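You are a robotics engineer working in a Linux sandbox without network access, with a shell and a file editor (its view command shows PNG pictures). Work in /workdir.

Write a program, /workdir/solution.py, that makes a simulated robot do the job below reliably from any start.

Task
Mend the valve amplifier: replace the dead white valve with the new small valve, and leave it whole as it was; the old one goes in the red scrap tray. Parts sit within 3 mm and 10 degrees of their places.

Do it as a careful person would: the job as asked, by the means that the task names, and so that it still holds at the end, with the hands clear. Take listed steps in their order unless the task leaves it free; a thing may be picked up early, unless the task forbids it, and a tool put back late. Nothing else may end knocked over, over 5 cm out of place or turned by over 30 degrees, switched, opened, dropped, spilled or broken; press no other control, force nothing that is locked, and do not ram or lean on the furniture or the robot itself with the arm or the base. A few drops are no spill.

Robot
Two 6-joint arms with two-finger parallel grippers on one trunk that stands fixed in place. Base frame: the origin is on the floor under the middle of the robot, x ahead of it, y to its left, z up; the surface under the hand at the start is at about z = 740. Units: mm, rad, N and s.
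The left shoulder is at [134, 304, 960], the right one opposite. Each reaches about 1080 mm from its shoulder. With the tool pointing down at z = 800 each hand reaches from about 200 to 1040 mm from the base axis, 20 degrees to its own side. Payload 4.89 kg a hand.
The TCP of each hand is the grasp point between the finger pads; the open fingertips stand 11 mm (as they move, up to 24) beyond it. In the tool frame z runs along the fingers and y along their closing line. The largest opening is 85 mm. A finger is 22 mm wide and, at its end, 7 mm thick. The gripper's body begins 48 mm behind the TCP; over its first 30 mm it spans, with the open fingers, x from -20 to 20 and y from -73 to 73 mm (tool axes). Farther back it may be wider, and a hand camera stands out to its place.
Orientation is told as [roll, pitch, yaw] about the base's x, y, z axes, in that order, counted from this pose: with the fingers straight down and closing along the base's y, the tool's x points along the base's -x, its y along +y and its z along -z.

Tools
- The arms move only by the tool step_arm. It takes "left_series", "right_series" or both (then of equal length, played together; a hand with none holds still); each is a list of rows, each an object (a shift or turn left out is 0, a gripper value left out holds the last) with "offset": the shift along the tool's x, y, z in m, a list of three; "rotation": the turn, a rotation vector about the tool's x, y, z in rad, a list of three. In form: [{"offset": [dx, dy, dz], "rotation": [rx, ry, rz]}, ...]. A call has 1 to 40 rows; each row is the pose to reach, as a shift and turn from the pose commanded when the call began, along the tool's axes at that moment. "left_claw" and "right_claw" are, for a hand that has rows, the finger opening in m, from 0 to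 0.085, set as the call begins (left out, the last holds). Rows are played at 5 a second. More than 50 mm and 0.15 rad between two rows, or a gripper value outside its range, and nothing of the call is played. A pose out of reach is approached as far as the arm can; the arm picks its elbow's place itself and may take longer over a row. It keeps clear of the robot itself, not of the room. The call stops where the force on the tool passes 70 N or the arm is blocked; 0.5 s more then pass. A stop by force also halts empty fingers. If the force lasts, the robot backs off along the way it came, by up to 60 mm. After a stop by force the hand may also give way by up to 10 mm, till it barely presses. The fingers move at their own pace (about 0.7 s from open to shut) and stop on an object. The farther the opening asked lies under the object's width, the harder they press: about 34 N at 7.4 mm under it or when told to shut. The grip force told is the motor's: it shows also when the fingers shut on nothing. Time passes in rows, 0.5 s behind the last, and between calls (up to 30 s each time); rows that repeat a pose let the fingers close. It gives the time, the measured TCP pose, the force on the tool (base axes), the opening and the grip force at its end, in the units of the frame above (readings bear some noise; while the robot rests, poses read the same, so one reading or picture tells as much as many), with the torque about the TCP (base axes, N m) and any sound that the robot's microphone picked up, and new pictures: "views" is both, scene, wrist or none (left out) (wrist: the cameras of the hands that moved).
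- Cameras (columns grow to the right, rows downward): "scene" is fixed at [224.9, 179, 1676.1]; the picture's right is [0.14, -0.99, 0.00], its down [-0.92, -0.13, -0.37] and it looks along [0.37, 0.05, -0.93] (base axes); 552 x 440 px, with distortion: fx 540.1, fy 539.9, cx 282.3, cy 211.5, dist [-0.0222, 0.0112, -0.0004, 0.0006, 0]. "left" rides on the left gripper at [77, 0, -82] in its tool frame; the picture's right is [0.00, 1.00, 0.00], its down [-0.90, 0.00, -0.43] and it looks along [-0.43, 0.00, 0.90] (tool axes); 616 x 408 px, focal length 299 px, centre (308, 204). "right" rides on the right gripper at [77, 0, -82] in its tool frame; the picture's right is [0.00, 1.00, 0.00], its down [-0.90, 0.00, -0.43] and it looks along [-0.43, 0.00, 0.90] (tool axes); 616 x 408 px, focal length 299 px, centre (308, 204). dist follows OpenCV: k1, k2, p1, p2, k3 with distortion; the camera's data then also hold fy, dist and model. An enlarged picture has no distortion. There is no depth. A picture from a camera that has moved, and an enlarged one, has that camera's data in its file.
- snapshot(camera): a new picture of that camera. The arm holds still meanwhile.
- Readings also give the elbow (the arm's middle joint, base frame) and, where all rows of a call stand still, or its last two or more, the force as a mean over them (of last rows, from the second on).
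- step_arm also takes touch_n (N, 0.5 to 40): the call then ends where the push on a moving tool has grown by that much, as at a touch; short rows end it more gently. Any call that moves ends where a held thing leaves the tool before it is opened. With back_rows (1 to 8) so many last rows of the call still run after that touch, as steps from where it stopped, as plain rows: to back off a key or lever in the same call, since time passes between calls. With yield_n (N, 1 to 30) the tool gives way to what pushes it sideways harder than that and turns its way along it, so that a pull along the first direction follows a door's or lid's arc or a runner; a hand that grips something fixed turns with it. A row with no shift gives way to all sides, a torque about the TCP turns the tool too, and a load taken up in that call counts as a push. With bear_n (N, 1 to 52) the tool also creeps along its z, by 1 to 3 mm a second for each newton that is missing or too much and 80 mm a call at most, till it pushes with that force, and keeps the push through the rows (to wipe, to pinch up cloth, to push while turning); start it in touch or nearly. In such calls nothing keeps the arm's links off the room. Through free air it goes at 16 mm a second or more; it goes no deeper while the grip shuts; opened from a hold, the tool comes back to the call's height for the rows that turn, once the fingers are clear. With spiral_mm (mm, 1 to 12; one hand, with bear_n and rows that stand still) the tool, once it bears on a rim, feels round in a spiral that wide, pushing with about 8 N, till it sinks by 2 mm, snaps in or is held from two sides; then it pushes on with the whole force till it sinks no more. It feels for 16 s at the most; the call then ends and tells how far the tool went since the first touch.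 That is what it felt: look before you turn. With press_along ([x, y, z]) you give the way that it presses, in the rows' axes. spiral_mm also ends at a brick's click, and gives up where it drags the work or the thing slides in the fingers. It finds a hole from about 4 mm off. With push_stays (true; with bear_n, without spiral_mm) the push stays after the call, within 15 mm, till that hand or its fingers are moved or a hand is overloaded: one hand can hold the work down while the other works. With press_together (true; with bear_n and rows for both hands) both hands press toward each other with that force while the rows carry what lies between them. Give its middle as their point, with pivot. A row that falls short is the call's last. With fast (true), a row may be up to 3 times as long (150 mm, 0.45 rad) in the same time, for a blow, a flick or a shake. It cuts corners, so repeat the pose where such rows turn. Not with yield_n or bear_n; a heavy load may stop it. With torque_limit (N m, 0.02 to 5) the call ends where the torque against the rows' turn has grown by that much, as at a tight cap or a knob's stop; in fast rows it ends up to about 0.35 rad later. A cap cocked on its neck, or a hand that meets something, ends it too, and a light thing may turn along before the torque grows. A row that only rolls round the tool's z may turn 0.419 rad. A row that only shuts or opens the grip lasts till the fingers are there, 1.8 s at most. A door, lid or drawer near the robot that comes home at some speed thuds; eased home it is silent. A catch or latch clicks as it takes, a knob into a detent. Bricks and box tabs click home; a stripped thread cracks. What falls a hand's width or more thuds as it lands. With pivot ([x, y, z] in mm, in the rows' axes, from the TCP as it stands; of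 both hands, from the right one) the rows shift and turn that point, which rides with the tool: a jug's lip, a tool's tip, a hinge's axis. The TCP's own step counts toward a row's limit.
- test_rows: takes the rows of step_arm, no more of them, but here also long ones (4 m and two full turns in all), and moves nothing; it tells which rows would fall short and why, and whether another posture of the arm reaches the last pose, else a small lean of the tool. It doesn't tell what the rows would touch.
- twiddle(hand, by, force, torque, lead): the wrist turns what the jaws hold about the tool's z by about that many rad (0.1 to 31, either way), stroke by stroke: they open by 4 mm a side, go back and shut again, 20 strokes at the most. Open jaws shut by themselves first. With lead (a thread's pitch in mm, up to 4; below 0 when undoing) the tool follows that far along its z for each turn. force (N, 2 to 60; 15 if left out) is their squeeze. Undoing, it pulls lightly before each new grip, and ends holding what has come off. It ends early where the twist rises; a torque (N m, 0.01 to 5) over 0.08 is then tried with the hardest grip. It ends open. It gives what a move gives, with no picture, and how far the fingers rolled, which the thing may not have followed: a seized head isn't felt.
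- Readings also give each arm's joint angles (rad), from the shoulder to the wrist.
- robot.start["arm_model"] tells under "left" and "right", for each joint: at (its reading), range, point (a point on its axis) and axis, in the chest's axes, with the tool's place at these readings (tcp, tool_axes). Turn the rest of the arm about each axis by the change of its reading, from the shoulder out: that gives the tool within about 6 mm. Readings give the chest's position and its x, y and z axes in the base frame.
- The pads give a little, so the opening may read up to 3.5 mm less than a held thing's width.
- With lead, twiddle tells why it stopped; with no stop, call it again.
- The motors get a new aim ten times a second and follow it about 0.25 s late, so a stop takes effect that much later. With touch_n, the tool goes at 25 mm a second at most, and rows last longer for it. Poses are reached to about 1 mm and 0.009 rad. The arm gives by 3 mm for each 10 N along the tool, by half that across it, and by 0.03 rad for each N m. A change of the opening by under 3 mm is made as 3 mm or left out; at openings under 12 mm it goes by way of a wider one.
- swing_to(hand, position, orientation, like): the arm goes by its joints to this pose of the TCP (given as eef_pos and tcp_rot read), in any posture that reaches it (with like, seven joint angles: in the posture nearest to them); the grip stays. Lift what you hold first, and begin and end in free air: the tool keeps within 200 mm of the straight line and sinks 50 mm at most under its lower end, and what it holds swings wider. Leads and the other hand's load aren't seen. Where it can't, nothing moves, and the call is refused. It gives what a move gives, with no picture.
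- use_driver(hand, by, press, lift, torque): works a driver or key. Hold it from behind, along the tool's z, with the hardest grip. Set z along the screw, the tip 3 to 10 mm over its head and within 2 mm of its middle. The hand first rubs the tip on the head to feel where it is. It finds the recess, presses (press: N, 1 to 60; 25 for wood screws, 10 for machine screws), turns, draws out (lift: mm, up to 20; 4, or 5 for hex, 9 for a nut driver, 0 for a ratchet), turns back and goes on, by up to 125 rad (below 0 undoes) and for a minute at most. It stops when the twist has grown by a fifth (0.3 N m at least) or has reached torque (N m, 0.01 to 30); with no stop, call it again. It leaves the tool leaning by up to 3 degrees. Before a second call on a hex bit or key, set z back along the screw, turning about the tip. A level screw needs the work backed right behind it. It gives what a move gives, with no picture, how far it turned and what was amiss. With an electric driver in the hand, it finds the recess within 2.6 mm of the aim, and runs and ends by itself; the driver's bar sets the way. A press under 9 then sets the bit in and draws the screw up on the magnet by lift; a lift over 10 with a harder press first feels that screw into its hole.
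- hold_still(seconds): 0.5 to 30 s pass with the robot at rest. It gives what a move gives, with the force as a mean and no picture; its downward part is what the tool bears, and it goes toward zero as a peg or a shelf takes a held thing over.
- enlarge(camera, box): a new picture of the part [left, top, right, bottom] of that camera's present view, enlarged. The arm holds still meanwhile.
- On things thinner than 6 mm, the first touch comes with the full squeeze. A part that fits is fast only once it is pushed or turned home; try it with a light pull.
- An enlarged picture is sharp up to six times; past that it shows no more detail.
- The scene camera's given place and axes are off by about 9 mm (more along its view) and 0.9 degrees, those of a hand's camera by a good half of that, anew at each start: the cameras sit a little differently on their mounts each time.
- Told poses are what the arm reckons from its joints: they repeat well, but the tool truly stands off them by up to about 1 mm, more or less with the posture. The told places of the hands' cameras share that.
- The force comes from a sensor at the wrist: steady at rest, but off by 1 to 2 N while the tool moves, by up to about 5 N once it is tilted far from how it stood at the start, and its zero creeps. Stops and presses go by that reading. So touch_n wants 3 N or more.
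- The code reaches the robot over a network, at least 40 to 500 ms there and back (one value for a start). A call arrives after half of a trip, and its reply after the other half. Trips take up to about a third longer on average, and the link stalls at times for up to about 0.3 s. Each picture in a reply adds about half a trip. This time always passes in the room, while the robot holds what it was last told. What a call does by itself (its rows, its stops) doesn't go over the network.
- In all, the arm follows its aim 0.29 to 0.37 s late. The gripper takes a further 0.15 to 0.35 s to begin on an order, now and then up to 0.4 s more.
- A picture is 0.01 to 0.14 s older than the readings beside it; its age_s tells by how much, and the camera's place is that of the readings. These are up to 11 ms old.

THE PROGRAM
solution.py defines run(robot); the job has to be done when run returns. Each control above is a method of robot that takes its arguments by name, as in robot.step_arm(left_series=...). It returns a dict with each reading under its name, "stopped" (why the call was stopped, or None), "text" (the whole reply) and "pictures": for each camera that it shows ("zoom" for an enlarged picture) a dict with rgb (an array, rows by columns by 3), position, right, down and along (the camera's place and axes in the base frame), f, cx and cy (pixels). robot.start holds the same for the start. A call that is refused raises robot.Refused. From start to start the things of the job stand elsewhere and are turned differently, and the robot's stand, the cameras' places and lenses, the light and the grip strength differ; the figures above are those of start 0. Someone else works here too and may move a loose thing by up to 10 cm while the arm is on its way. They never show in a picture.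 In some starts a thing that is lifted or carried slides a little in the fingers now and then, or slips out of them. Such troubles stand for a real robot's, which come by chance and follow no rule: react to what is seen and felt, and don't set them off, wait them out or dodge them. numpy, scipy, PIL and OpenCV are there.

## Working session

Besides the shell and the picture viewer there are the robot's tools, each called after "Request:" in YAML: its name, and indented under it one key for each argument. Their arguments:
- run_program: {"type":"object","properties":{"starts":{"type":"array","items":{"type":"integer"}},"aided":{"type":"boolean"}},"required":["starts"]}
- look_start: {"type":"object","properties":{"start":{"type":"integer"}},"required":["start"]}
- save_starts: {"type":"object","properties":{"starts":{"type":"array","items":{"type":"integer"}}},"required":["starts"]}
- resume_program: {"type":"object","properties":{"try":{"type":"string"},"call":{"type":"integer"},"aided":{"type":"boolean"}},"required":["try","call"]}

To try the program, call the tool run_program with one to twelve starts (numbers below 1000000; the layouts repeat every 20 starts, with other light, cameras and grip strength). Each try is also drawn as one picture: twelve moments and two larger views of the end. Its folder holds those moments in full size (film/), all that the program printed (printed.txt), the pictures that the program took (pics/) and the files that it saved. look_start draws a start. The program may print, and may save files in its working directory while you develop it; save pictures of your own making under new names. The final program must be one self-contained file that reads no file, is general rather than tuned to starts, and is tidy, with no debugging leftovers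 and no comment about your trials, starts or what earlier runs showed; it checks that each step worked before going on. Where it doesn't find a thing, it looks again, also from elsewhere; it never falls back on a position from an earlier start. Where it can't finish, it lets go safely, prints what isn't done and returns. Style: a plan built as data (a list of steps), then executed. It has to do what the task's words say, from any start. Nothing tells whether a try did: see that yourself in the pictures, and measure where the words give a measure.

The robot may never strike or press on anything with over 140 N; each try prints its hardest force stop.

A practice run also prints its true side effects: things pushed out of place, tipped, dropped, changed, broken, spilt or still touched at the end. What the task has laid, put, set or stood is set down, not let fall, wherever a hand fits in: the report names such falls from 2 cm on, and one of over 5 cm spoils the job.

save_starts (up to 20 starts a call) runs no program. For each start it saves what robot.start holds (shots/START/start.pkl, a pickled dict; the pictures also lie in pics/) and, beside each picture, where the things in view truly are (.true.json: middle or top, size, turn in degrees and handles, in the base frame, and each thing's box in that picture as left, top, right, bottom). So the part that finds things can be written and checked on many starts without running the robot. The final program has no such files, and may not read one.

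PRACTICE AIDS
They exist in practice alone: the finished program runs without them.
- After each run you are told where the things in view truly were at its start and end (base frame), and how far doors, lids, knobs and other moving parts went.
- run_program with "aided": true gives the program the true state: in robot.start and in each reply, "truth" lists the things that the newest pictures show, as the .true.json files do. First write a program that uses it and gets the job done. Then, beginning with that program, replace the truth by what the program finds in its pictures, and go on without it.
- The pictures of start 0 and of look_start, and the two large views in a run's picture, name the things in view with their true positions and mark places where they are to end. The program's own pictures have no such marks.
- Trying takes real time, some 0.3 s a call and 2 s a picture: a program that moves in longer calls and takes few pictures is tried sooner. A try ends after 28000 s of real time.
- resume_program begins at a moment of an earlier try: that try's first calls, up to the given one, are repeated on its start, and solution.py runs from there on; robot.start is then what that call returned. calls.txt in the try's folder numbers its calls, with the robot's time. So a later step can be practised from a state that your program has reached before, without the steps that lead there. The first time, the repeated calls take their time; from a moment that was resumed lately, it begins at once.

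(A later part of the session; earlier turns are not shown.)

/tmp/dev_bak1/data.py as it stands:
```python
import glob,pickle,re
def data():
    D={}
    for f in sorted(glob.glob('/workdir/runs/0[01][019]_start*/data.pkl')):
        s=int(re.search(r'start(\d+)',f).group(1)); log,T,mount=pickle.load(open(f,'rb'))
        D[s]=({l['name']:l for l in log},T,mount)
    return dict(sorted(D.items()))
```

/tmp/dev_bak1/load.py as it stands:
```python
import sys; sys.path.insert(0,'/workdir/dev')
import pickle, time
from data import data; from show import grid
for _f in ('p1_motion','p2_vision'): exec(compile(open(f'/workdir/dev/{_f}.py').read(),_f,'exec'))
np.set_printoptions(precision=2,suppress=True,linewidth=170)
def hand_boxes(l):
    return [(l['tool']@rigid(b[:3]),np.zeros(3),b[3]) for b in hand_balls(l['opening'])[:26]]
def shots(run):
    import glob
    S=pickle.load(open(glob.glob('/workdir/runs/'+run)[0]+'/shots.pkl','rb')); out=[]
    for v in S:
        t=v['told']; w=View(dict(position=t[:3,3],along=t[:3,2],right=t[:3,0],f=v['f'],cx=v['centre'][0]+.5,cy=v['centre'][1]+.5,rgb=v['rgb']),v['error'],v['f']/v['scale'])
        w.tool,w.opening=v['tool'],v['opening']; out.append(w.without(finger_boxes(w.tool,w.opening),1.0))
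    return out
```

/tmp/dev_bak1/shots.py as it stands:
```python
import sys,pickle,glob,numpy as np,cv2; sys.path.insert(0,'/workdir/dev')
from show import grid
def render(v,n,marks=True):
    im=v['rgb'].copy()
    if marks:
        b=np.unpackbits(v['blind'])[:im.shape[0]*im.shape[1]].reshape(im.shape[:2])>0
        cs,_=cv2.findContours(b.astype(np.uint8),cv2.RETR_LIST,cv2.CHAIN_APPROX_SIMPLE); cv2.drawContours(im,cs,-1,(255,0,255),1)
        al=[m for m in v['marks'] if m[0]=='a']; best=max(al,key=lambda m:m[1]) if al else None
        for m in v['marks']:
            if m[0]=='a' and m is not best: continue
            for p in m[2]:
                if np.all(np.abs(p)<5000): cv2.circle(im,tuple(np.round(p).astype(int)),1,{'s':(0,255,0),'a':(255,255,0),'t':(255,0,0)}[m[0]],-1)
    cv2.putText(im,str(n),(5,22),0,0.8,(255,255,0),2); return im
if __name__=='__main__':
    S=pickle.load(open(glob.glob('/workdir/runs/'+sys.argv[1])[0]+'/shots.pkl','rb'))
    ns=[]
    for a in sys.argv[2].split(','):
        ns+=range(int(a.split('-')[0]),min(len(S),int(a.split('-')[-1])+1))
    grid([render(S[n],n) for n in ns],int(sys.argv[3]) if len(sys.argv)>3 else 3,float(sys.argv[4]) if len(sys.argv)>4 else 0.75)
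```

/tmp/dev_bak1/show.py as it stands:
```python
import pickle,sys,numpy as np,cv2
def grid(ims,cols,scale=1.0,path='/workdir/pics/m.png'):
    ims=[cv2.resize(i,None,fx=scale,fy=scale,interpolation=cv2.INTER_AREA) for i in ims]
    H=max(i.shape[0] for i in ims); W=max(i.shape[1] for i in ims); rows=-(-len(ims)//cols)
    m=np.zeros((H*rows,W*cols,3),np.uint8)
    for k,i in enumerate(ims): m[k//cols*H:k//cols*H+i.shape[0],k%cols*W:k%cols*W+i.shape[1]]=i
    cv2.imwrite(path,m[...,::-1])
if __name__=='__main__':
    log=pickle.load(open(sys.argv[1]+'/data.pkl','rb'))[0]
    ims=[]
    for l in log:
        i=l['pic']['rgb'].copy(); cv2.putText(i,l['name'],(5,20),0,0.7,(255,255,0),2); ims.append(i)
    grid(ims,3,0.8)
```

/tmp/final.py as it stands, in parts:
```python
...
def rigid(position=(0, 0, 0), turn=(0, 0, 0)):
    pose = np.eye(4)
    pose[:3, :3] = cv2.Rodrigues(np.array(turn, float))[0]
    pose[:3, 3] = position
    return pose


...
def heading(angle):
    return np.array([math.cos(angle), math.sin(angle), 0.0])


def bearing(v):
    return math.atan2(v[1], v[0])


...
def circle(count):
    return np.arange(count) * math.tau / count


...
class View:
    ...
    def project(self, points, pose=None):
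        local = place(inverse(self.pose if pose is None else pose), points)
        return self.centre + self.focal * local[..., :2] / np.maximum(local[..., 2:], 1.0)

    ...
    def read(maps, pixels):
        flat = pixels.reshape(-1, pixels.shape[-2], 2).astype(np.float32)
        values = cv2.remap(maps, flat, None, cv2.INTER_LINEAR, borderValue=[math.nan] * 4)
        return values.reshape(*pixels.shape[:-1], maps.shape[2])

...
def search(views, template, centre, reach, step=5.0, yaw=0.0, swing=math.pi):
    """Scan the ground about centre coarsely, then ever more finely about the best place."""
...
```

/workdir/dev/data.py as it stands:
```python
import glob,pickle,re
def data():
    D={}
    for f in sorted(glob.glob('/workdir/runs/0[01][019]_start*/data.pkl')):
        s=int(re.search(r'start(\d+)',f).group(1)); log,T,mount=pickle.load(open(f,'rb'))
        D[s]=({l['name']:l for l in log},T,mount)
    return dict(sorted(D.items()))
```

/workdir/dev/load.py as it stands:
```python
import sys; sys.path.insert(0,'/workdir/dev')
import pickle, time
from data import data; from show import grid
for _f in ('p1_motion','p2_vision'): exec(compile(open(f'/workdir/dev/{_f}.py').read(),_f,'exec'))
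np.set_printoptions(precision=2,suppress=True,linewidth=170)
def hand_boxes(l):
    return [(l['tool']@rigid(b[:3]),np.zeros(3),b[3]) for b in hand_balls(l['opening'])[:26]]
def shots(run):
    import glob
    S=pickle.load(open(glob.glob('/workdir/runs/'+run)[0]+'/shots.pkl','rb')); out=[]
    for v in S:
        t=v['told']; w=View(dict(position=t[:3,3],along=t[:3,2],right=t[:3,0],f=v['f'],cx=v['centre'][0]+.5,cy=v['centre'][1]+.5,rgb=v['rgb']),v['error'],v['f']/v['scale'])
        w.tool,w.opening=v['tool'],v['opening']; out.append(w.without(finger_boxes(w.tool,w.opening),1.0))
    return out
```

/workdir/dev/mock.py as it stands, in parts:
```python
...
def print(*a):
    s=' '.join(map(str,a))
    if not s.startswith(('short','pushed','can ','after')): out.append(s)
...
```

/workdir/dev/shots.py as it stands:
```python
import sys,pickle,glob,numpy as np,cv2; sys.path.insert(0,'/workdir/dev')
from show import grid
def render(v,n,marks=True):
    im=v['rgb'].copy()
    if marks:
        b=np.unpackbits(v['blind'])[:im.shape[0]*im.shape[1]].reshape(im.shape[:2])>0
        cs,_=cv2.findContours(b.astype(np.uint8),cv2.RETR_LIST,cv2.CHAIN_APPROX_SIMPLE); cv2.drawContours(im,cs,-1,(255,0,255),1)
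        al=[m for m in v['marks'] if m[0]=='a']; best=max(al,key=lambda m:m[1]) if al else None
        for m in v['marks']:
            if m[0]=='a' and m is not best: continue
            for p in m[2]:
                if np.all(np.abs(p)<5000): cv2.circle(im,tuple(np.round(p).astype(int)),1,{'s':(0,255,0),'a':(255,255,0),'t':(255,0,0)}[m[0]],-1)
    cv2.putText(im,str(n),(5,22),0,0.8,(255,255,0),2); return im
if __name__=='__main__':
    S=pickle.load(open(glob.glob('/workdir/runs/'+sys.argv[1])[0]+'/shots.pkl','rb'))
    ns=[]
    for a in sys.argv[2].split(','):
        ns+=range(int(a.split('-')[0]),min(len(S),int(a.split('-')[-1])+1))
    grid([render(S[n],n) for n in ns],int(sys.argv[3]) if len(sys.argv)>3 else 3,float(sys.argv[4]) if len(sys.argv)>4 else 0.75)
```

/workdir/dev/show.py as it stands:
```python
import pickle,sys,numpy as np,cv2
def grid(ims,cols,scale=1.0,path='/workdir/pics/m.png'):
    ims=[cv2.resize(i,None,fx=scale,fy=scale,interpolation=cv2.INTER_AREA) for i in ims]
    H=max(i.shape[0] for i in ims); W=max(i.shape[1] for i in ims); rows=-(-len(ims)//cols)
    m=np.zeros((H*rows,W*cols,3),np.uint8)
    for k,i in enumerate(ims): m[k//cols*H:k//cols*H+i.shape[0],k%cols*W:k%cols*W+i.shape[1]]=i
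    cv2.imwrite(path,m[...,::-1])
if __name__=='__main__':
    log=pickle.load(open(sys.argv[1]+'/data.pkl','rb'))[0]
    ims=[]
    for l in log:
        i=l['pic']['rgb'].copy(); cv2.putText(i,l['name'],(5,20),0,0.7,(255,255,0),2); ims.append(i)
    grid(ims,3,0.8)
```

View /workdir/pics/m.png

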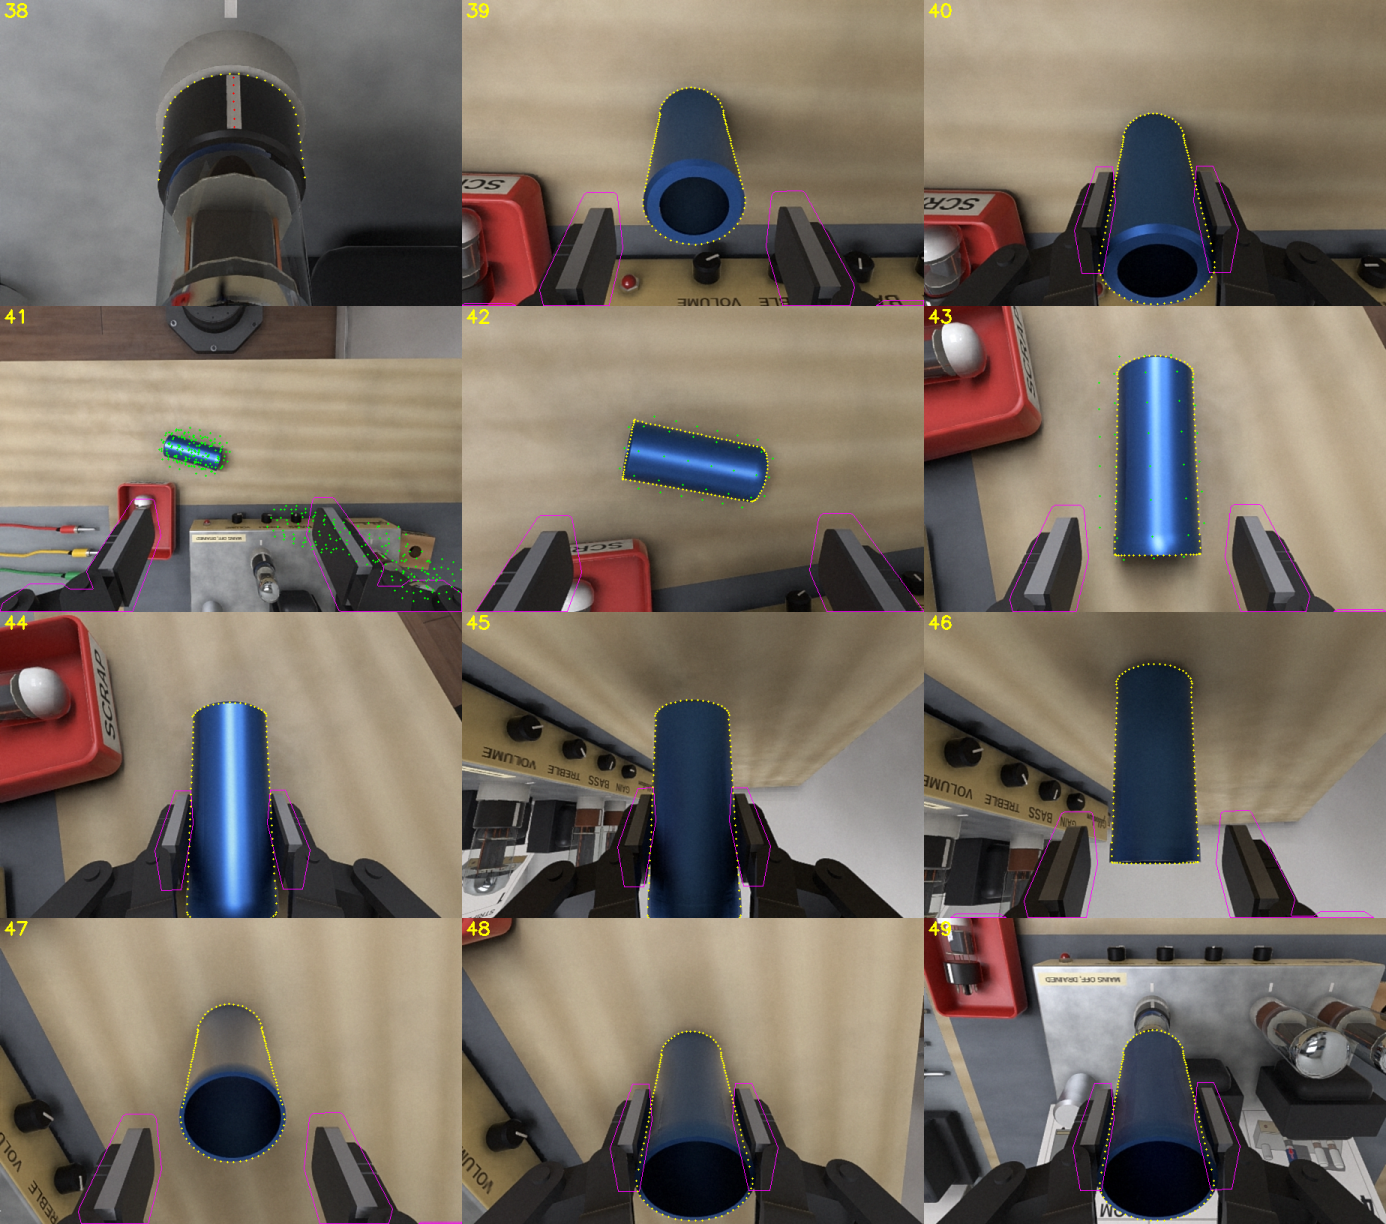

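```bash
cd /workdir; grep -n "STEP\|PRINT" runs/016_start4/log.txt | cut -c1-130 | sed -n 8,70p
```

```text
120:[ 48 103.7] PRINT short 1.5711867688912662
133:[ 52 114.0] STEP stand the new valve in its block
175:[ 68 154.3] PRINT short 1.2551939456857326
182:[ 71 158.5] STEP push the new valve home
274:[ 92 208.5] PRINT short 19.23674144720792
277:[ 93 212.9] PRINT after spiral 11.236741447207919
282:[ 95 215.7] PRINT short 19.43674144720785
285:[ 96 226.0] PRINT after spiral 11.736741447207919
290:[ 98 228.8] PRINT short 18.93674144720785
293:[ 99 236.8] PRINT after spiral 12.43674144720785
296:[100 238.7] PRINT push the new valve home: the new valve does not go in
297:[100 238.7] STEP push the new valve home
313:[105 251.0] PRINT short 4.998104271513512
321:[108 255.1] PRINT push the new valve home: the new valve does not stand
322:[108 255.1] STEP push the new valve home
397:[135 327.1] PRINT short None
400:[136 328.6] PRINT push the new valve home: the new valve found no footing
401:[136 328.6] STEP push the new valve home
428:[143 354.3] PRINT short -9.361170544397282
435:[146 358.5] PRINT push the new valve home: the new valve's stripe is not to be seen
436:[146 358.5] STEP push the new valve home
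501:[166 397.8] PRINT short 2.7910688448436076
504:[167 399.9] PRINT pushed 1.3910688448436304    snap
516:[171 406.8] STEP put the can back on
554:[185 433.4] PRINT short 1.72239732414414
557:[186 435.5] PRINT pushed -4.077602675855815    snap
565:[190 441.8] PRINT can 0.958215057849884 [ 0.6 -0.2 -0.9]
566:[190 441.8] STEP see that the dead valve is still in the tray
575:[192 444.6] STEP draw the hand back
578:[193 448.2] PRINT The valve is replaced.
```

```bash
cd /workdir; dev/lg 016_start4 71 168
```

```text
71 align 25 0.93 [783.8 444.7 748.1] z[0 0 100] x[-97 -26 0]
71 STEP push the new valve home
71 note new valve lost mid [783.6 444.1 791. ] z[0. 0. 100.]
72 reach cost 0.20 [783. 430.2 843.1] z[0 25 -97] x[0 -97 -25]
73 align 26 0.99 [784. 445.5 748. ] z[0 0 100] x[100 0 0]
73 stripe 26 -0.00 -89.1
74 reach cost 0.54 [772.5 428.3 841.8] z[20 24 -95] x[-95 -17 -25]
75 align 27 0.99 [784.6 445.2 748. ] z[0 0 100] x[100 0 0]
75 stripe 27 0.00 -156.9
76 reach cost 0.66 [791.3 425.7 841.6] z[-16 27 -95] x[91 -33 -25]
77 align 28 1.00 [783.2 445.6 748. ] z[0 0 100] x[100 0 0]
77 stripe 28 0.02 -22.2
77 note new valve standing mid [783.2 445.6 791. ] z[0. 0. 100.]
78 reach cost 2.12 [782.7 430.4 862.9] z[1 28 -96] x[3 96 28]
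79 align 29 0.55 [783.9 443.1 749.2] z[0 0 100] x[3 100 0]
82 held new valve in tool [-17. -0. 59.7] z[27 0 -96] x[96 -1 27]
83 align 30 0.40 [782.9 444.8 748. ] z[0 0 100] x[3 100 0]
83 held new valve in tool [-17.7 -0.8 59.5] z[28 0 -96] x[96 -1 28]
84 truth new [784, 446, 821] -176.0 0
85 truth new [674, 116, 869] -85.0 0
85 reach cost 0.20 [673.9 115.4 888.1] z[-28 0 -96] x[-96 1 28]
86 align 31 0.81 [687.1 115.2 814.9] z[-27 0 96] x[-96 0 -27]
86 held new valve in tool [-33.3 -0.3 66.2] z[53 0 -85] x[85 -1 53]
86 stripe 31 0.97 -175.5
86 held new valve in tool [-33.3 -0.3 66.2] z[53 0 -85] x[85 -8 53]
87 truth new [676, 115, 871] -89.0 16
87 reach cost 0.06 [681.1 114.4 889.8] z[-53 5 -85] x[-85 7 53]
88 align 32 0.88 [666.9 115.2 826.1] z[8 -1 100] x[-100 0 8]
88 held new valve in tool [-22. -0.5 61.2] z[46 0 -89] x[89 -8 46]
88 stripe 32 0.67 -178.7
88 held new valve in tool [-22. -0.5 61.2] z[46 0 -89] x[88 -10 45]
89 truth new [680, 115, 862] -91.0 11
89 reach cost 0.01 [683. 114.2 880.5] z[-45 5 -89] x[-88 10 46]
90 align 33 0.88 [674.9 114.5 825.3] z[0 0 100] x[-100 1 0]
90 held new valve in tool [-18. -0.4 53.5] z[45 0 -89] x[89 -10 45]
90 stripe 33 0.95 179.6
90 held new valve in tool [-18. -0.4 53.5] z[45 0 -89] x[89 -10 45]
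91 truth new [680, 115, 852] -91.0 11
92 arm 11 {'touch_n': 5} [683, 113.9, 871.1] [0, 0.471, -0.11] F [-1.2, 1.8, -0.3] o 28.9 stopped in row 3 (left hand): TOUCH
92 truth new [680, 114, 852] -91.0 11
92 PRINT short 19.23674144720792
93 arm 3 {'bear_n': 6, 'spiral_mm': 4} [684.3, 114.1, 863.1] [-0.009, 0.45, -0.114] F [-0.9, 2, 0.2] o 28.9 stopped in row 3 (left hand): it sank and 
93 truth new [681, 115, 844] -91.0 10
93 PRINT after spiral 11.236741447207919
94 truth new [679, 115, 853] -85.0 11
95 arm 12 {'touch_n': 5} [682.9, 114.5, 871.3] [-0.002, 0.47, -0.018] F [-1.2, 1.7, -0.9] o 28.9 stopped in row 3 (left hand): TOUCH
95 truth new [680, 115, 852] -85.0 11
95 PRINT short 19.43674144720785
96 arm 3 {'bear_n': 6, 'spiral_mm': 4} [684.6, 113.4, 863.6] [0.01, 0.454, -0.084] F [-1.1, 1.1, 0.2] o 28.9 stopped in row 3 (left hand): it sank and
96 truth new [682, 114, 845] -89.0 11
96 PRINT after spiral 11.736741447207919
97 truth new [680, 114, 853] -95.0 12
98 arm 11 {'touch_n': 5} [683.4, 113, 870.8] [0, 0.473, -0.194] F [-0.7, 1.6, -0.6] o 28.9 stopped in row 3 (left hand): TOUCH
98 truth new [680, 114, 852] -95.0 12
98 PRINT short 18.93674144720785
99 arm 3 {'bear_n': 6, 'spiral_mm': 4} [684.9, 113.2, 864.3] [0, 0.473, -0.138] F [-1.3, 1.6, -1.7] o 28.9 stopped in row 3 (left hand): it sank and b
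99 truth new [682, 114, 846] -92.0 10
99 PRINT after spiral 12.43674144720785
100 truth new [680, 114, 864] -95.0 10
100 PRINT push the new valve home: the new valve does not go in
100 STEP push the new valve home
101 truth new [790, 442, 821] -120.0 10
101 reach cost 0.16 [790.4 439.7 838.9] z[-37 27 -89] x[-72 52 45]
102 search [34] hole 0.55 [777.6 443.9 740. ] -20
102 align 34 0.00 [777.5 443.9 740. ] z[0 0 100] x[94 -34 0]
103 align 35 0.87 [786. 444.2 780.4] z[-1 0 100] x[-86 51 -1]
103 held new valve in tool [-19.9 -0.3 56.3] z[46 0 -89] x[88 -10 46]
104 truth new [788, 441, 821] -120.0 11
105 arm 21 {'touch_n': 5} [791.2, 439.7, 812.1] [0, 0.481, -0.625] F [-0.7, 1.2, 0.1] o 28.9 stopped in row 10 (left hand): TOUCH
105 truth new [789, 442, 793] -120.0 11
105 PRINT short 4.998104271513512
106 truth new [784, 445, 791] -120.0 0
106 note new valve standing mid [783.6 444.1 791. ] z[0. 0. 100.]
108 align 36 0.03 [782.2 447.2 748. ] z[0 0 100] x[-87 50 0]
108 note new valve lost mid [783.6 444.1 791. ] z[0. 0. 100.]
108 PRINT push the new valve home: the new valve does not stand
108 STEP push the new valve home
108 note new valve lost mid [783.6 444.1 791. ] z[0. 0. 100.]
109 reach cost 0.21 [783. 430.2 843.1] z[0 25 -97] x[0 -97 -25]
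110 align 37 1.00 [783.7 445.6 748. ] z[0 0 100] x[100 0 0]
110 stripe 37 0.01 -91.1
111 reach cost 0.54 [772.5 428.3 841.8] z[20 24 -95] x[-95 -17 -25]
112 align 38 0.81 [783.8 444.8 748.6] z[0 0 100] x[100 0 0]
112 stripe 38 0.32 146.1
113 reach cost 0.66 [791.3 425.7 841.6] z[-16 27 -95] x[91 -33 -25]
114 align 39 1.00 [783.1 445.2 748. ] z[0 0 100] x[100 0 0]
114 stripe 39 0.01 -27.4
114 note new valve standing mid [783.1 445.2 791. ] z[0. 0. 100.]
114 note new valve lost mid [783.1 445.2 791. ] z[0. 0. 100.]
115 reach cost 0.12 [783. 430.2 843.1] z[0 25 -97] x[0 -97 -25]
116 align 40 1.00 [783.6 445.6 748. ] z[0 0 100] x[100 0 0]
116 stripe 40 0.00 -106.8
117 reach cost 0.54 [772.5 428.3 841.8] z[20 24 -95] x[-95 -17 -25]
118 align 41 0.81 [784. 445.1 748.6] z[0 0 100] x[100 0 0]
118 stripe 41 0.27 145.5
119 reach cost 0.66 [791.3 425.7 841.6] z[-16 27 -95] x[91 -33 -25]
120 align 42 0.99 [783.2 445.2 748. ] z[0 0 100] x[100 0 0]
120 stripe 42 0.01 -28.4
120 note new valve standing mid [783.2 445.2 791. ] z[0. 0. 100.]
121 reach cost 2.12 [782.7 430. 862.9] z[1 28 -96] x[3 96 28]
122 align 43 0.48 [783.5 442.9 748.2] z[0 0 100] x[3 100 0]
125 truth new [783, 446, 791] -120.0 0
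125 held new valve in tool [-16.3 0. 59.9] z[27 0 -96] x[96 -1 27]
126 align 44 0.43 [782.1 445. 748. ] z[0 0 100] x[3 100 0]
126 held new valve in tool [-16.5 -0.7 59.9] z[27 0 -96] x[96 -1 27]
127 truth new [783, 446, 821] -120.0 0
128 truth new [674, 115, 868] -28.0 1
129 reach cost 0.20 [674.7 115.3 888.1] z[-27 0 -96] x[-96 1 27]
130 align 45 0.73 [676.8 114.9 817.9] z[-2 0 100] x[-100 1 -2]
130 held new valve in tool [-20.9 -0.3 66.4] z[29 0 -96] x[96 -1 29]
130 stripe 45 0.08 -112.3
131 truth new [783, 446, 833] -88.0 1
131 reach cost 0.35 [783.6 444.6 852.6] z[-15 26 -96] x[-47 83 29]
132 search [46] hole 0.64 [781.8 446.5 740. ] -9
132 align 46 0.00 [781.8 446.5 740. ] z[0 0 100] x[99 -16 0]
133 align 47 0.73 [783.7 444.2 775.2] z[-1 1 100] x[-50 86 -1]
133 held new valve in tool [-23.6 -0. 73.3] z[31 0 -95] x[95 -1 31]
134 truth new [783, 445, 833] -88.0 2
135 truth new [783, 445, 794] -90.0 2
135 truth valve block [783, 445, 751] -100.0 0
135 PRINT short None
136 truth new [782, 445, 819] -90.0 2
136 PRINT push the new valve home: the new valve found no footing
136 STEP push the new valve home
137 truth new [675, 114, 882] -33.0 2
137 reach cost 0.14 [674.5 114.7 903.1] z[-31 0 -95] x[-95 1 31]
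138 align 48 0.77 [678. 114.1 821. ] z[-3 0 100] x[-100 0 -3]
138 held new valve in tool [-27.8 -0.3 77.5] z[33 0 -94] x[94 -1 33]
138 stripe 48 0.11 -110.6
139 truth new [782, 447, 844] -78.0 4
139 reach cost 0.33 [783.5 444.7 865.3] z[-23 24 -94] x[-66 67 33]
140 truth new [782, 446, 844] -78.0 4
140 search [49] hole 0.64 [781.7 446. 740. ] -12
140 align 49 0.00 [781.7 446. 740. ] z[0 0 100] x[98 -21 0]
141 align 50 0.83 [782.4 446.5 787.8] z[0 -1 100] x[-71 71 1]
141 held new valve in tool [-22.8 0. 70.4] z[32 0 -95] x[95 -1 32]
142 truth new [784, 444, 844] -78.0 3
143 arm 23 {'touch_n': 5} [784, 443.1, 812.6] [0, 0.326, -0.791] F [-0.1, 0.9, -0.1] o 28.3 stopped in row 23 (left hand): TOUCH
143 truth new [783, 444, 792] -78.0 3
143 PRINT short -9.361170544397282
144 truth new [782, 445, 791] -78.0 0
144 note new valve standing mid [783.6 444.1 791. ] z[0. 0. 100.]
146 align 51 0.97 [782.8 444.3 748.1] z[0 0 100] x[-71 71 0]
146 PRINT push the new valve home: the new valve's stripe is not to be seen
146 STEP push the new valve home
146 note new valve lost mid [783.6 444.1 791. ] z[0. 0. 100.]
147 reach cost 0.23 [783. 430.2 843.1] z[0 25 -97] x[0 -97 -25]
148 align 52 0.99 [781.8 445.5 748.1] z[0 0 100] x[100 0 0]
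148 stripe 52 -0.00 -88.6
149 reach cost 0.54 [772.5 428.3 841.8] z[20 24 -95] x[-95 -17 -25]
150 align 53 0.99 [782.4 444.9 748. ] z[0 0 100] x[100 0 0]
150 stripe 53 1.35 -168.6
150 note new valve standing mid [782.4 444.9 791. ] z[0. 0. 100.]
151 reach cost 3.46 [774. 432.3 862.9] z[15 23 -96] x[-53 -80 -28]
152 align 54 0.97 [782.6 445.3 748. ] z[0 0 100] x[-98 -20 0]
155 held new valve in tool [16.4 -0. 59.3] z[-27 0 -96] x[68 71 -19]
156 align 55 0.94 [782.8 445.3 748. ] z[0 0 100] x[-98 -20 0]
156 held new valve in tool [15.9 -0.2 59.5] z[-27 0 -96] x[68 71 -19]
157 truth new [782, 445, 821] -78.0 0
158 truth new [675, 114, 868] -80.0 0
158 reach cost 0.05 [674. 114.3 887.6] z[19 19 -96] x[-68 -68 -27]
159 align 56 0.99 [673.8 113.1 826.5] z[1 1 100] x[-100 0 1]
159 held new valve in tool [17.5 -0. 57.6] z[-29 0 -96] x[68 71 -20]
159 stripe 56 1.23 -171.2
159 held new valve in tool [17.5 -0. 57.6] z[-29 0 -96] x[77 59 -23]
160 truth new [676, 115, 857] -88.0 1
160 reach cost 0.01 [674.6 114.7 876.2] z[23 17 -96] x[-77 -56 -29]
161 align 57 0.95 [675.3 114.3 815.4] z[1 0 100] x[-100 0 1]
161 held new valve in tool [17.5 -0. 57.9] z[-29 0 -96] x[77 59 -24]
161 stripe 57 1.22 -179.9
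161 held new valve in tool [17.5 -0. 57.9] z[-29 0 -96] x[77 59 -24]
162 truth new [675, 114, 857] -88.0 1
162 reach cost 0.01 [674.3 114.5 876.5] z[24 17 -96] x[-78 -56 -29]
163 align 58 0.95 [674.5 114. 815.4] z[1 0 100] x[-100 0 1]
163 held new valve in tool [17.6 -0.1 57.7] z[-30 0 -96] x[77 59 -24]
163 stripe 58 1.23 -180.0
163 held new valve in tool [17.6 -0.1 57.7] z[-30 0 -96] x[77 59 -24]
164 truth new [674, 115, 858] -88.0 2
164 reach cost 0.01 [674.2 114.5 876.3] z[24 17 -96] x[-77 -56 -30]
165 truth new [674, 115, 858] -89.0 2
166 arm 12 {'touch_n': 5} [674.2, 114.3, 859.1] [0.002, -0.3, 0.62] F [1, -0.5, 1.2] o 28.3 stopped in row 9 (left hand): TOUCH
166 truth new [675, 115, 841] -89.0 2
166 PRINT short 2.7910688448436076
167 arm 6 {'bear_n': 30} [674.6, 114.4, 857.7] [0.002, -0.304, 0.621] F [-4.3, 3.7, 29.3] o 28.3 snap
167 truth new [675, 115, 839] -89.0 0
167 PRINT pushed 1.3910688448436304 snap
168 note new valve socket mid [674.5 114.6 839. ] z[0. 0. 100.]
```

```bash
cd /workdir; python dev/shots.py 016_start4 29-33,35,36,44,45,47,48,56 3 0.75
```

```text
(no output)
```

View /workdir/pics/m.png

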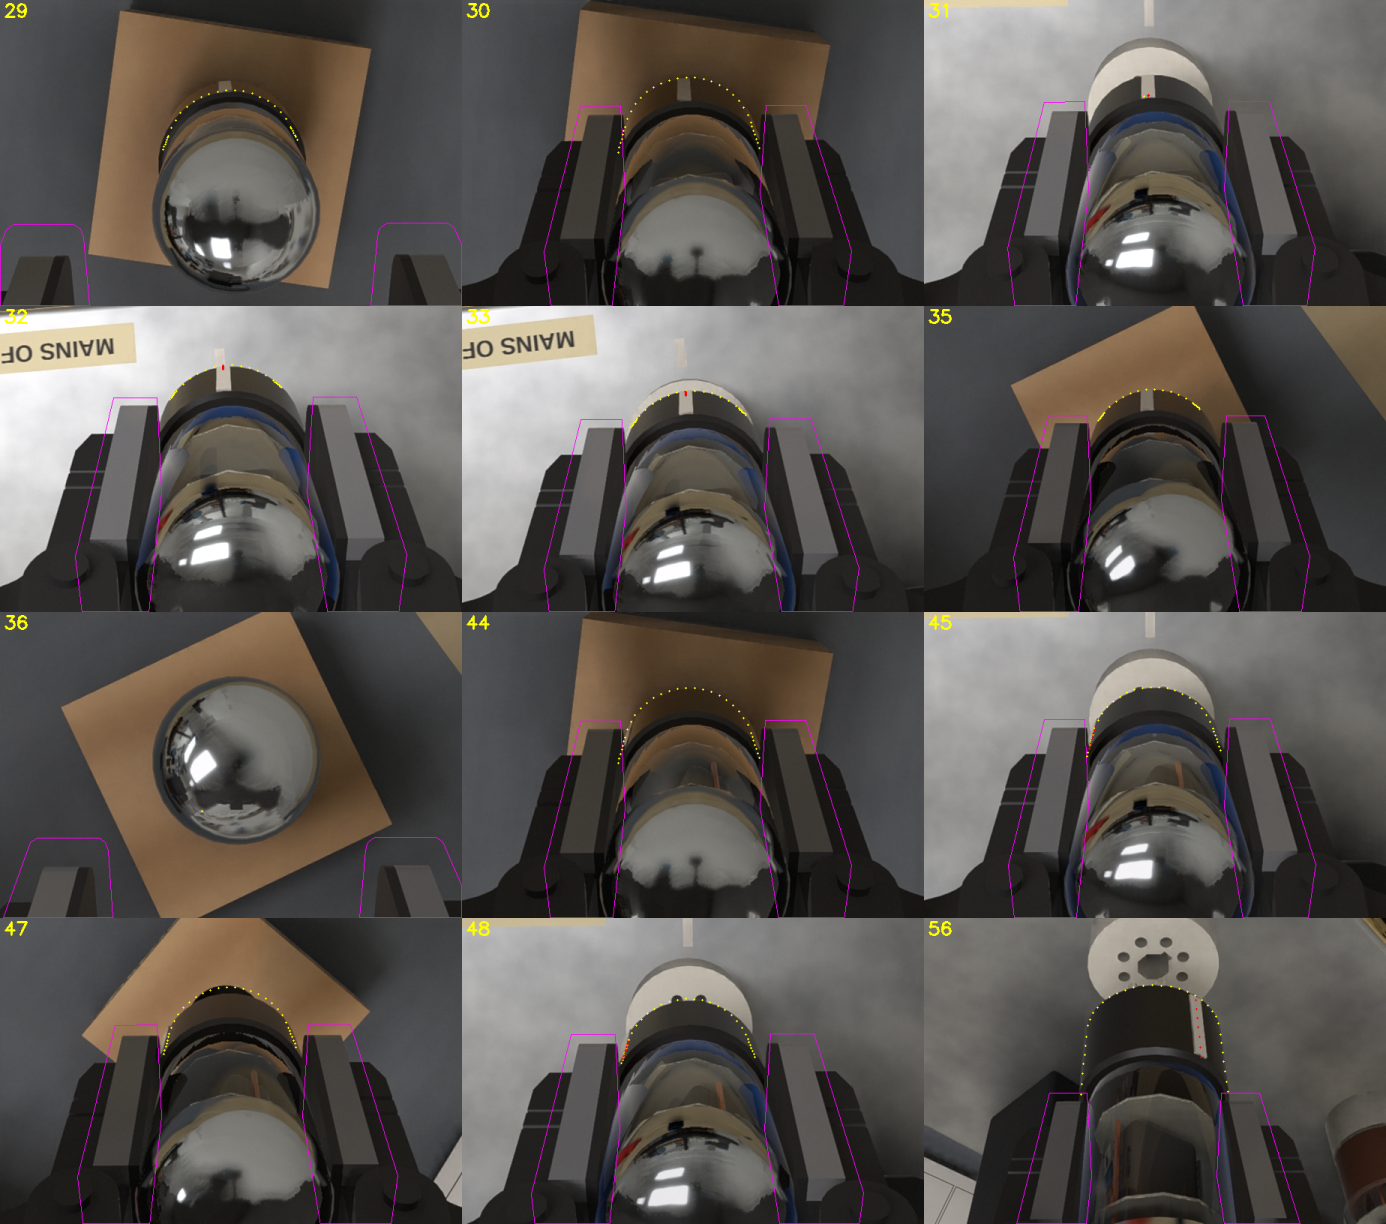

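```bash
cd /workdir; grep "^\[ 86" runs/016_start4/log.txt | cut -c1-110 | head -30; cat > /tmp/z.py <<'E'
exec(open('/workdir/dev/load.py').read())
out=[]
for run,ns in (('016_start4',(30,31,35,47,56)),('016_start1',(35,37,38)),('016_start5',(33,))):
    S=shots(run)
    for n in ns:
        im=S[n].rgb.astype(np.uint8)[40:260,150:470]
        im=np.clip(255*(im/255.)**0.6,0,255).astype(np.uint8)
        out.append(cv2.resize(im,None,fx=1.45,fy=1.45,interpolation=cv2.INTER_CUBIC))
grid(out,3,1.0)
E
python /tmp/z.py
```

```text
[ 86 200.3]   align 31 0.61 [674.7 115.2 823.9] z[  0   0 100] x[-100    0    0]
[ 86 200.3]   align 31 0.64 [675.5 115.2 821.2] z[ -1   0 100] x[-100    0   -1]
[ 86 200.3]   align 31 0.56 [673.1 115.4 829.7] z[  1   0 100] x[-100    0    1]
[ 86 200.3]   align 31 0.67 [676.3 115.3 818.7] z[ -3   0 100] x[-100    0   -3]
[ 86 200.3]   align 31 0.67 [677.6 115.2 814.1] z[ -4   0 100] x[-100    0   -4]
[ 86 200.3]   align 31 0.54 [672.7 115.4 827.6] z[  6   0 100] x[-100    0    6]
[ 86 200.3]   align 31 0.49 [665.1 114.7 812.3] z[14  0 99] x[-99   0  14]
[ 86 200.3]   align 31 0.56 [671.8 115.4 831. ] z[  7   0 100] x[-100    0    7]
[ 86 200.3]   align 31 0.50 [666.2 114.7 806.7] z[13  0 99] x[-99   0  13]
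[ 86 200.3]   align 31 0.49 [667.1 114.6 802.2] z[12  0 99] x[-99   0  12]
[ 86 200.3]   align 31 0.65 [676.8 115.1 820.4] z[ -7   0 100] x[-100    0   -7]
[ 86 200.3]   align 31 0.65 [678.3 115.  815.5] z[ -9   0 100] x[-100    0   -9]
[ 86 200.3]   align 31 0.49 [677.8 115.4 838.3] z[ -8   0 100] x[-100    0   -8]
[ 86 200.3]   align 31 0.65 [679.7 114.7 810.8] z[-10   0  99] x[-99   0 -10]
[ 86 200.3]   align 31 0.65 [681.  114.6 806.3] z[-12   0  99] x[-99   0 -12]
[ 86 200.3]   align 31 0.45 [660.4 115.1 826.8] z[25  0 97] x[-97   0  25]
[ 86 200.3]   align 31 0.50 [662.2 114.9 818.8] z[23  0 97] x[-97   0  23]
[ 86 200.3]   align 31 0.36 [659.  115.1 833.1] z[26  0 97] x[-97   0  26]
[ 86 200.3]   align 31 0.53 [663.7 114.8 811.5] z[22  0 98] x[-98   0  22]
[ 86 200.3]   align 31 0.54 [664.9 114.7 805.9] z[21  0 98] x[-98   0  21]
[ 86 200.3]   align 31 0.23 [694.2 114.9 832.7] z[-31   0  95] x[-95   0 -31]
[ 86 200.3]   align 31 0.81 [687.1 115.2 814.9] z[-27   0  96] x[-96   0 -27]
[ 86 200.3]   align 31 0.30 [690.9 114.7 834. ] z[-28   0  96] x[-96   0 -28]
[ 86 200.3]   align 31 0.58 [689.  115.1 809.5] z[-27   0  96] x[-96   0 -27]
[ 86 200.3]   align 31 0.03 [690.7 114.7 805. ] z[-28   0  96] x[-96   0 -28]
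[ 86 200.3]  held new valve in tool [-33.3  -0.3  66.2] z[ 53   0 -85] x[85 -1 53]
[ 86 200.3]   stripe 31 0.97 -175.5
[ 86 200.3]  held new valve in tool [-33.3  -0.3  66.2] z[ 53   0 -85] x[85 -8 53]
```

View /workdir/pics/m.png

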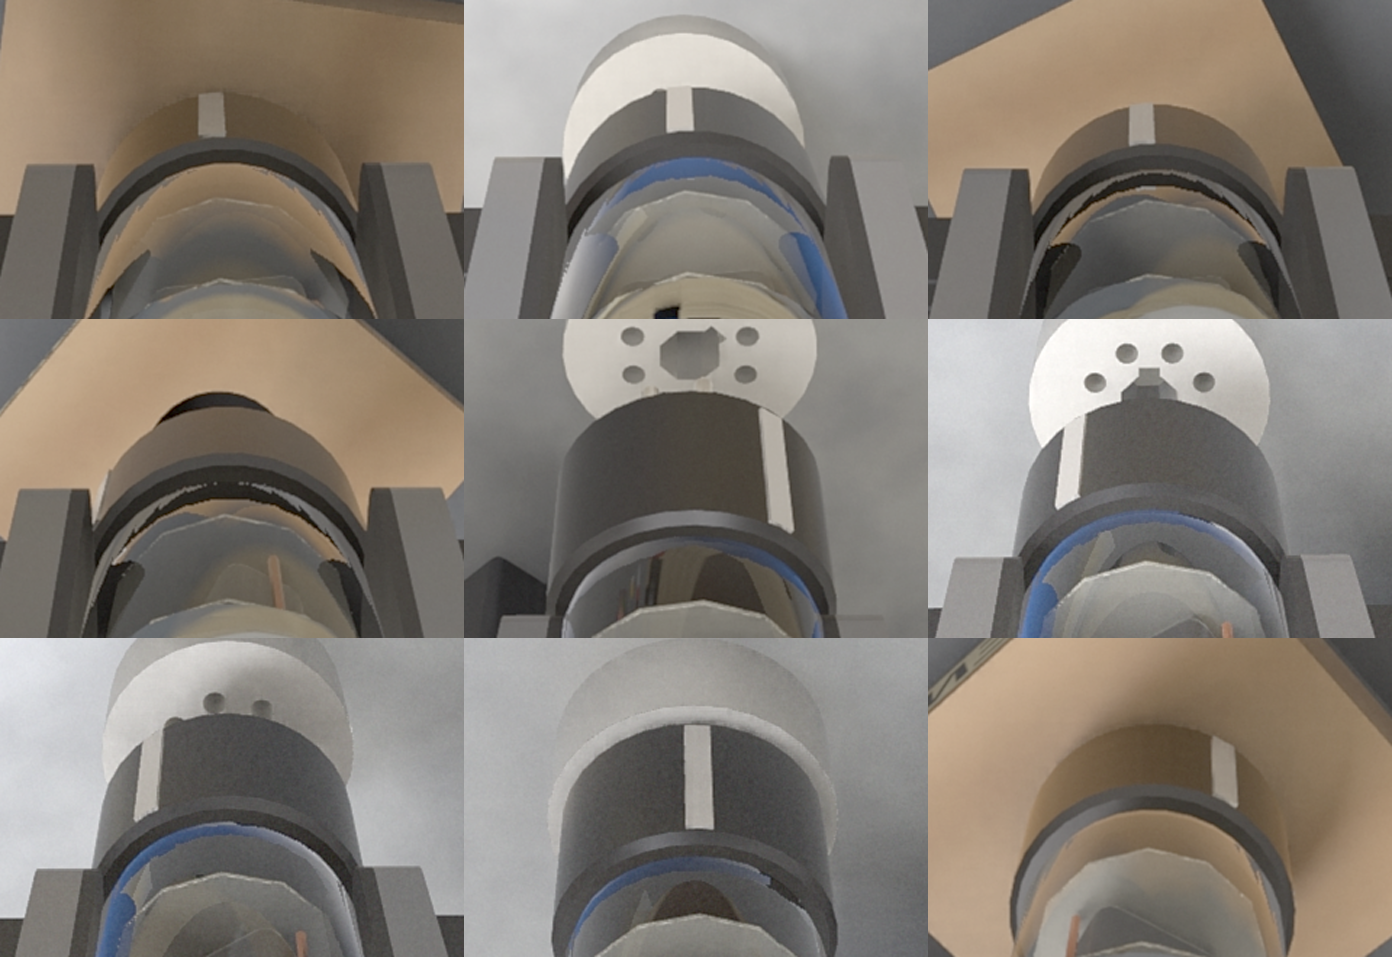

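```bash
cd /workdir; cat > /tmp/z2.py <<'E'
exec(open('/workdir/dev/load.py').read())
import re,glob
from scipy.ndimage import maximum_filter
acc=[];rs=np.arange(11,17.6,0.1);zs=np.arange(10,80,0.2)
for run in sorted(glob.glob('/workdir/runs/016_*')):
    name=run.split('/')[-1]; S=shots(name); L=open(run+'/log.txt').read().split('\n')
    for i,l in enumerate(L):
        m=re.search(r'stripe (\d+)',l)
        if not m: continue
        a=re.search(r'align (\d+) ([\d.]+) \[([^\]]*)\] z\[([^\]]*)\]',L[i-1])
        if not a or float(a.group(2))<0.95: continue
        v=S[int(m.group(1))]; p=np.array(a.group(3).split(),float)
        if p[2]>780: p[2]=796
        pose=rigid(p); eye=v.pose[:3,3]-p; f=bearing(eye)
        A=f+np.radians(np.arange(-70,71,4.)); H=np.array([heading(t) for t in A])
        P=rs[:,None,None,None]*H[None,None]+zs[None,:,None,None]*Z+p
        out=v.read(v.sharp,v.project(P+0.25*H))[...,0]; inn=v.read(v.sharp,v.project(P-0.25*H))[...,0]
        acc.append(np.nanmean(np.clip(inn-out,-.3,.3),axis=2))
M=np.mean(acc,axis=0);print(len(acc))
for s in (1,-1):
    pk=(maximum_filter(s*M,(25,15))==s*M)&(s*M>0.03)
    for i,j in zip(*np.nonzero(pk)): print(s,'r %.1f z %.1f  %.3f'%(rs[i],zs[j],M[i,j]), np.round(np.percentile([a[i,j] for a in acc],[0,10,50,90]),2))
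im=np.clip(128+M*500,0,255).astype(np.uint8); cv2.imwrite('/workdir/pics/m.png',cv2.resize(im,None,fx=4,fy=4))
E
python /tmp/z2.py 2>&1 | grep -v Warn
```

```text
  acc.append(np.nanmean(np.clip(inn-out,-.3,.3),axis=2))
  im=np.clip(128+M*500,0,255).astype(np.uint8); cv2.imwrite('/workdir/pics/m.png',cv2.resize(im,None,fx=4,fy=4))
31
1 r 12.2 z 44.2  0.173 [-0.03 -0.02  0.29  0.3 ]
1 r 13.8 z 36.6  0.129 [-0.13 -0.1   0.24  0.29]
1 r 14.4 z 32.6  0.085 [-0.01 -0.01  0.13  0.17]
1 r 14.8 z 41.8  0.057 [-0.01  0.01  0.03  0.14]
1 r 17.6 z 37.0  0.044 [-0.04 -0.03  0.07  0.12]
-1 r 11.0 z 31.0  -0.049 [-0.11 -0.11 -0.03 -0.01]
-1 r 11.0 z 52.2  -0.049 [-0.11 -0.08 -0.05 -0.02]
-1 r 11.7 z 46.2  -0.034 [-0.1  -0.07 -0.02 -0.01]
-1 r 13.6 z 41.8  -0.050 [-0.08 -0.07 -0.05 -0.03]
-1 r 13.9 z 34.6  -0.075 [-0.17 -0.15 -0.1   0.01]
-1 r 14.0 z 44.4  -0.047 [-0.07 -0.07 -0.05 -0.03]
-1 r 15.0 z 58.4  -0.037 [-0.06 -0.06 -0.04 -0.02]
-1 r 15.9 z 14.8  -0.208 [-0.27 -0.27 -0.25 -0.12]
-1 r 16.5 z 25.0  -0.053 [-0.07 -0.07 -0.05 -0.04]
-1 r 16.6 z 28.8  -0.054 [-0.07 -0.06 -0.06 -0.04]
-1 r 16.6 z 34.6  -0.056 [-0.08 -0.06 -0.06 -0.04]
-1 r 16.7 z 38.4  -0.109 [-0.19 -0.18 -0.1  -0.06]
```

View /workdir/pics/m.png

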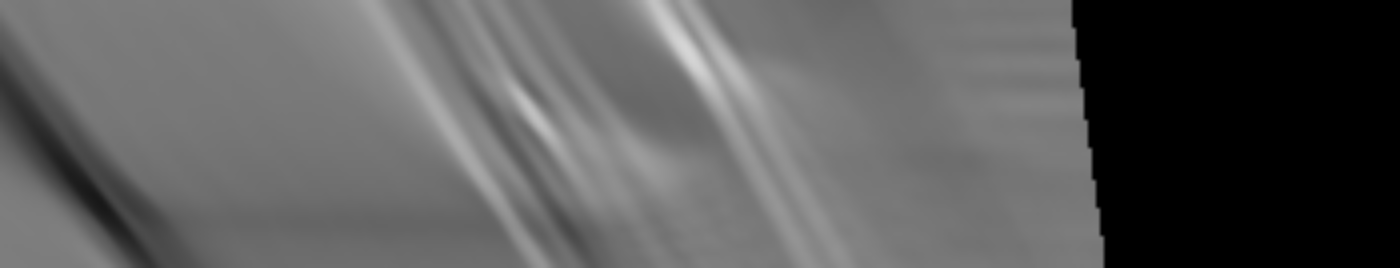

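```bash
cd /workdir; cat > /tmp/z3.py <<'E'
exec(open('/workdir/dev/load.py').read())
import re,glob,warnings; warnings.simplefilter('ignore')
from scipy.ndimage import maximum_filter
acc=[];rs=np.arange(11,17.6,0.1);zs=np.arange(10,86,0.2);ims=[]
for run in sorted(glob.glob('/workdir/runs/01[56]_*')):
    name=run.split('/')[-1]; S=shots(name); L=open(run+'/log.txt').read().split('\n'); last=None
    for i,l in enumerate(L):
        a=re.search(r'align (\d+) ([\d.]+) \[([^\]]*)\] z\[([^\]]*)\]',l)
        if not a: continue
        v=S[int(a.group(1))]; p=np.array(a.group(3).split(),float)
        if abs(p[2]-748)>1: continue
        if v.opening>35:
            if float(a.group(2))>0.9: last=p
            continue
        if v.tool[2,2]>-0.9 or last is None: continue
        p=last; eye=v.pose[:3,3]-p; f=bearing(eye)
        A=f+np.radians(np.arange(-60,61,4.)); H=np.array([heading(t) for t in A])
        P=rs[:,None,None,None]*H[None,None]+zs[None,:,None,None]*Z+p
        out=v.read(v.sharp,v.project(P+0.25*H))[...,0]; inn=v.read(v.sharp,v.project(P-0.25*H))[...,0]
        acc.append(np.nanmean(np.clip(inn-out,-.3,.3),axis=2)); print(name,a.group(1),eye, zs[np.nanargmax(acc[-1][12,130:200])+130], zs[np.nanargmax(np.nan_to_num(acc[-1][12,230:320]))+230])
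        im=v.rgb.astype(np.uint8)
        for z in (44.2,60,65,70):
            for q in v.project(12.2*H+z*Z+p): cv2.circle(im,tuple(np.round(q).astype(int)),1,(255,0,0),-1)
        ims.append(im)
M=np.nanmean(acc,axis=0);M=np.nan_to_num(M)
for s in (1,-1):
    pk=(maximum_filter(s*M,(25,15))==s*M)&(s*M>0.07)
    for i,j in zip(*np.nonzero(pk)): print(s,'r %.1f z %.1f  %.3f'%(rs[i],zs[j],M[i,j]), np.round(np.nanpercentile([a[i,j] for a in acc],[0,10,50,90]),2))
grid(ims[:9],3,0.75)
E
python /tmp/z3.py 2>&1 | grep -v Warn
```

```text
016_start1 34 [ 38.    70.28 145.7 ] 45.39999999999988 67.39999999999979
016_start15 34 [ -0.14  80.79 153.84] 44.799999999999876 69.99999999999979
016_start18 34 [ 43.55  66.73 148.48] 35.99999999999991 70.99999999999979
016_start4 30 [ -0.58  54.32 173.22] 35.99999999999991 67.9999999999998
016_start4 44 [ -0.84  54.37 173.01] 35.99999999999991 73.79999999999977
016_start4 55 [-55.94 -88.35 127.72] 43.79999999999988 66.1999999999998
016_start5 34 [-22.52  76.18 145.22] 44.799999999999876 70.39999999999978
016_start8 30 [ 39.3   65.29 139.73] 45.199999999999875 66.9999999999998
1 r 11.0 z 27.0  0.084 [-0.03  0.01  0.09  0.17]
1 r 11.4 z 43.4  0.112 [-0.04 -0.01  0.14  0.2 ]
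1 r 11.4 z 65.8  0.122 [0.02 0.04 0.13 0.18]
1 r 12.7 z 45.8  0.091 [-0.06 -0.02  0.1   0.2 ]
1 r 13.2 z 77.0  0.100 [0.08 0.08 0.09 0.13]
1 r 13.7 z 37.6  0.216 [-0.02  0.05  0.27  0.3 ]
1 r 13.7 z 69.0  0.107 [-0.04  0.01  0.11  0.2 ]
1 r 14.6 z 73.4  0.181 [0.09 0.11 0.16 0.27]
1 r 15.0 z 79.0  0.101 [0.08 0.08 0.1  0.12]
1 r 15.6 z 71.2  0.091 [-0.08 -0.    0.11  0.17]
1 r 16.0 z 51.0  0.081 [0.01 0.03 0.08 0.13]
1 r 16.8 z 85.6  0.073 [0.02 0.03 0.06 0.13]
1 r 17.3 z 81.6  0.103 [0.08 0.08 0.1  0.12]
-1 r 11.0 z 44.2  -0.081 [-0.18 -0.14 -0.11  0.  ]
-1 r 13.2 z 69.2  -0.081 [-0.26 -0.2  -0.08  0.04]
-1 r 14.7 z 36.4  -0.167 [-0.3  -0.29 -0.18 -0.06]
-1 r 15.3 z 13.8  -0.119 [-0.19 -0.19 -0.13 -0.05]
-1 r 16.4 z 16.8  -0.113 [-0.18 -0.18 -0.13 -0.02]
-1 r 16.4 z 39.6  -0.166 [-0.24 -0.22 -0.19 -0.09]
```

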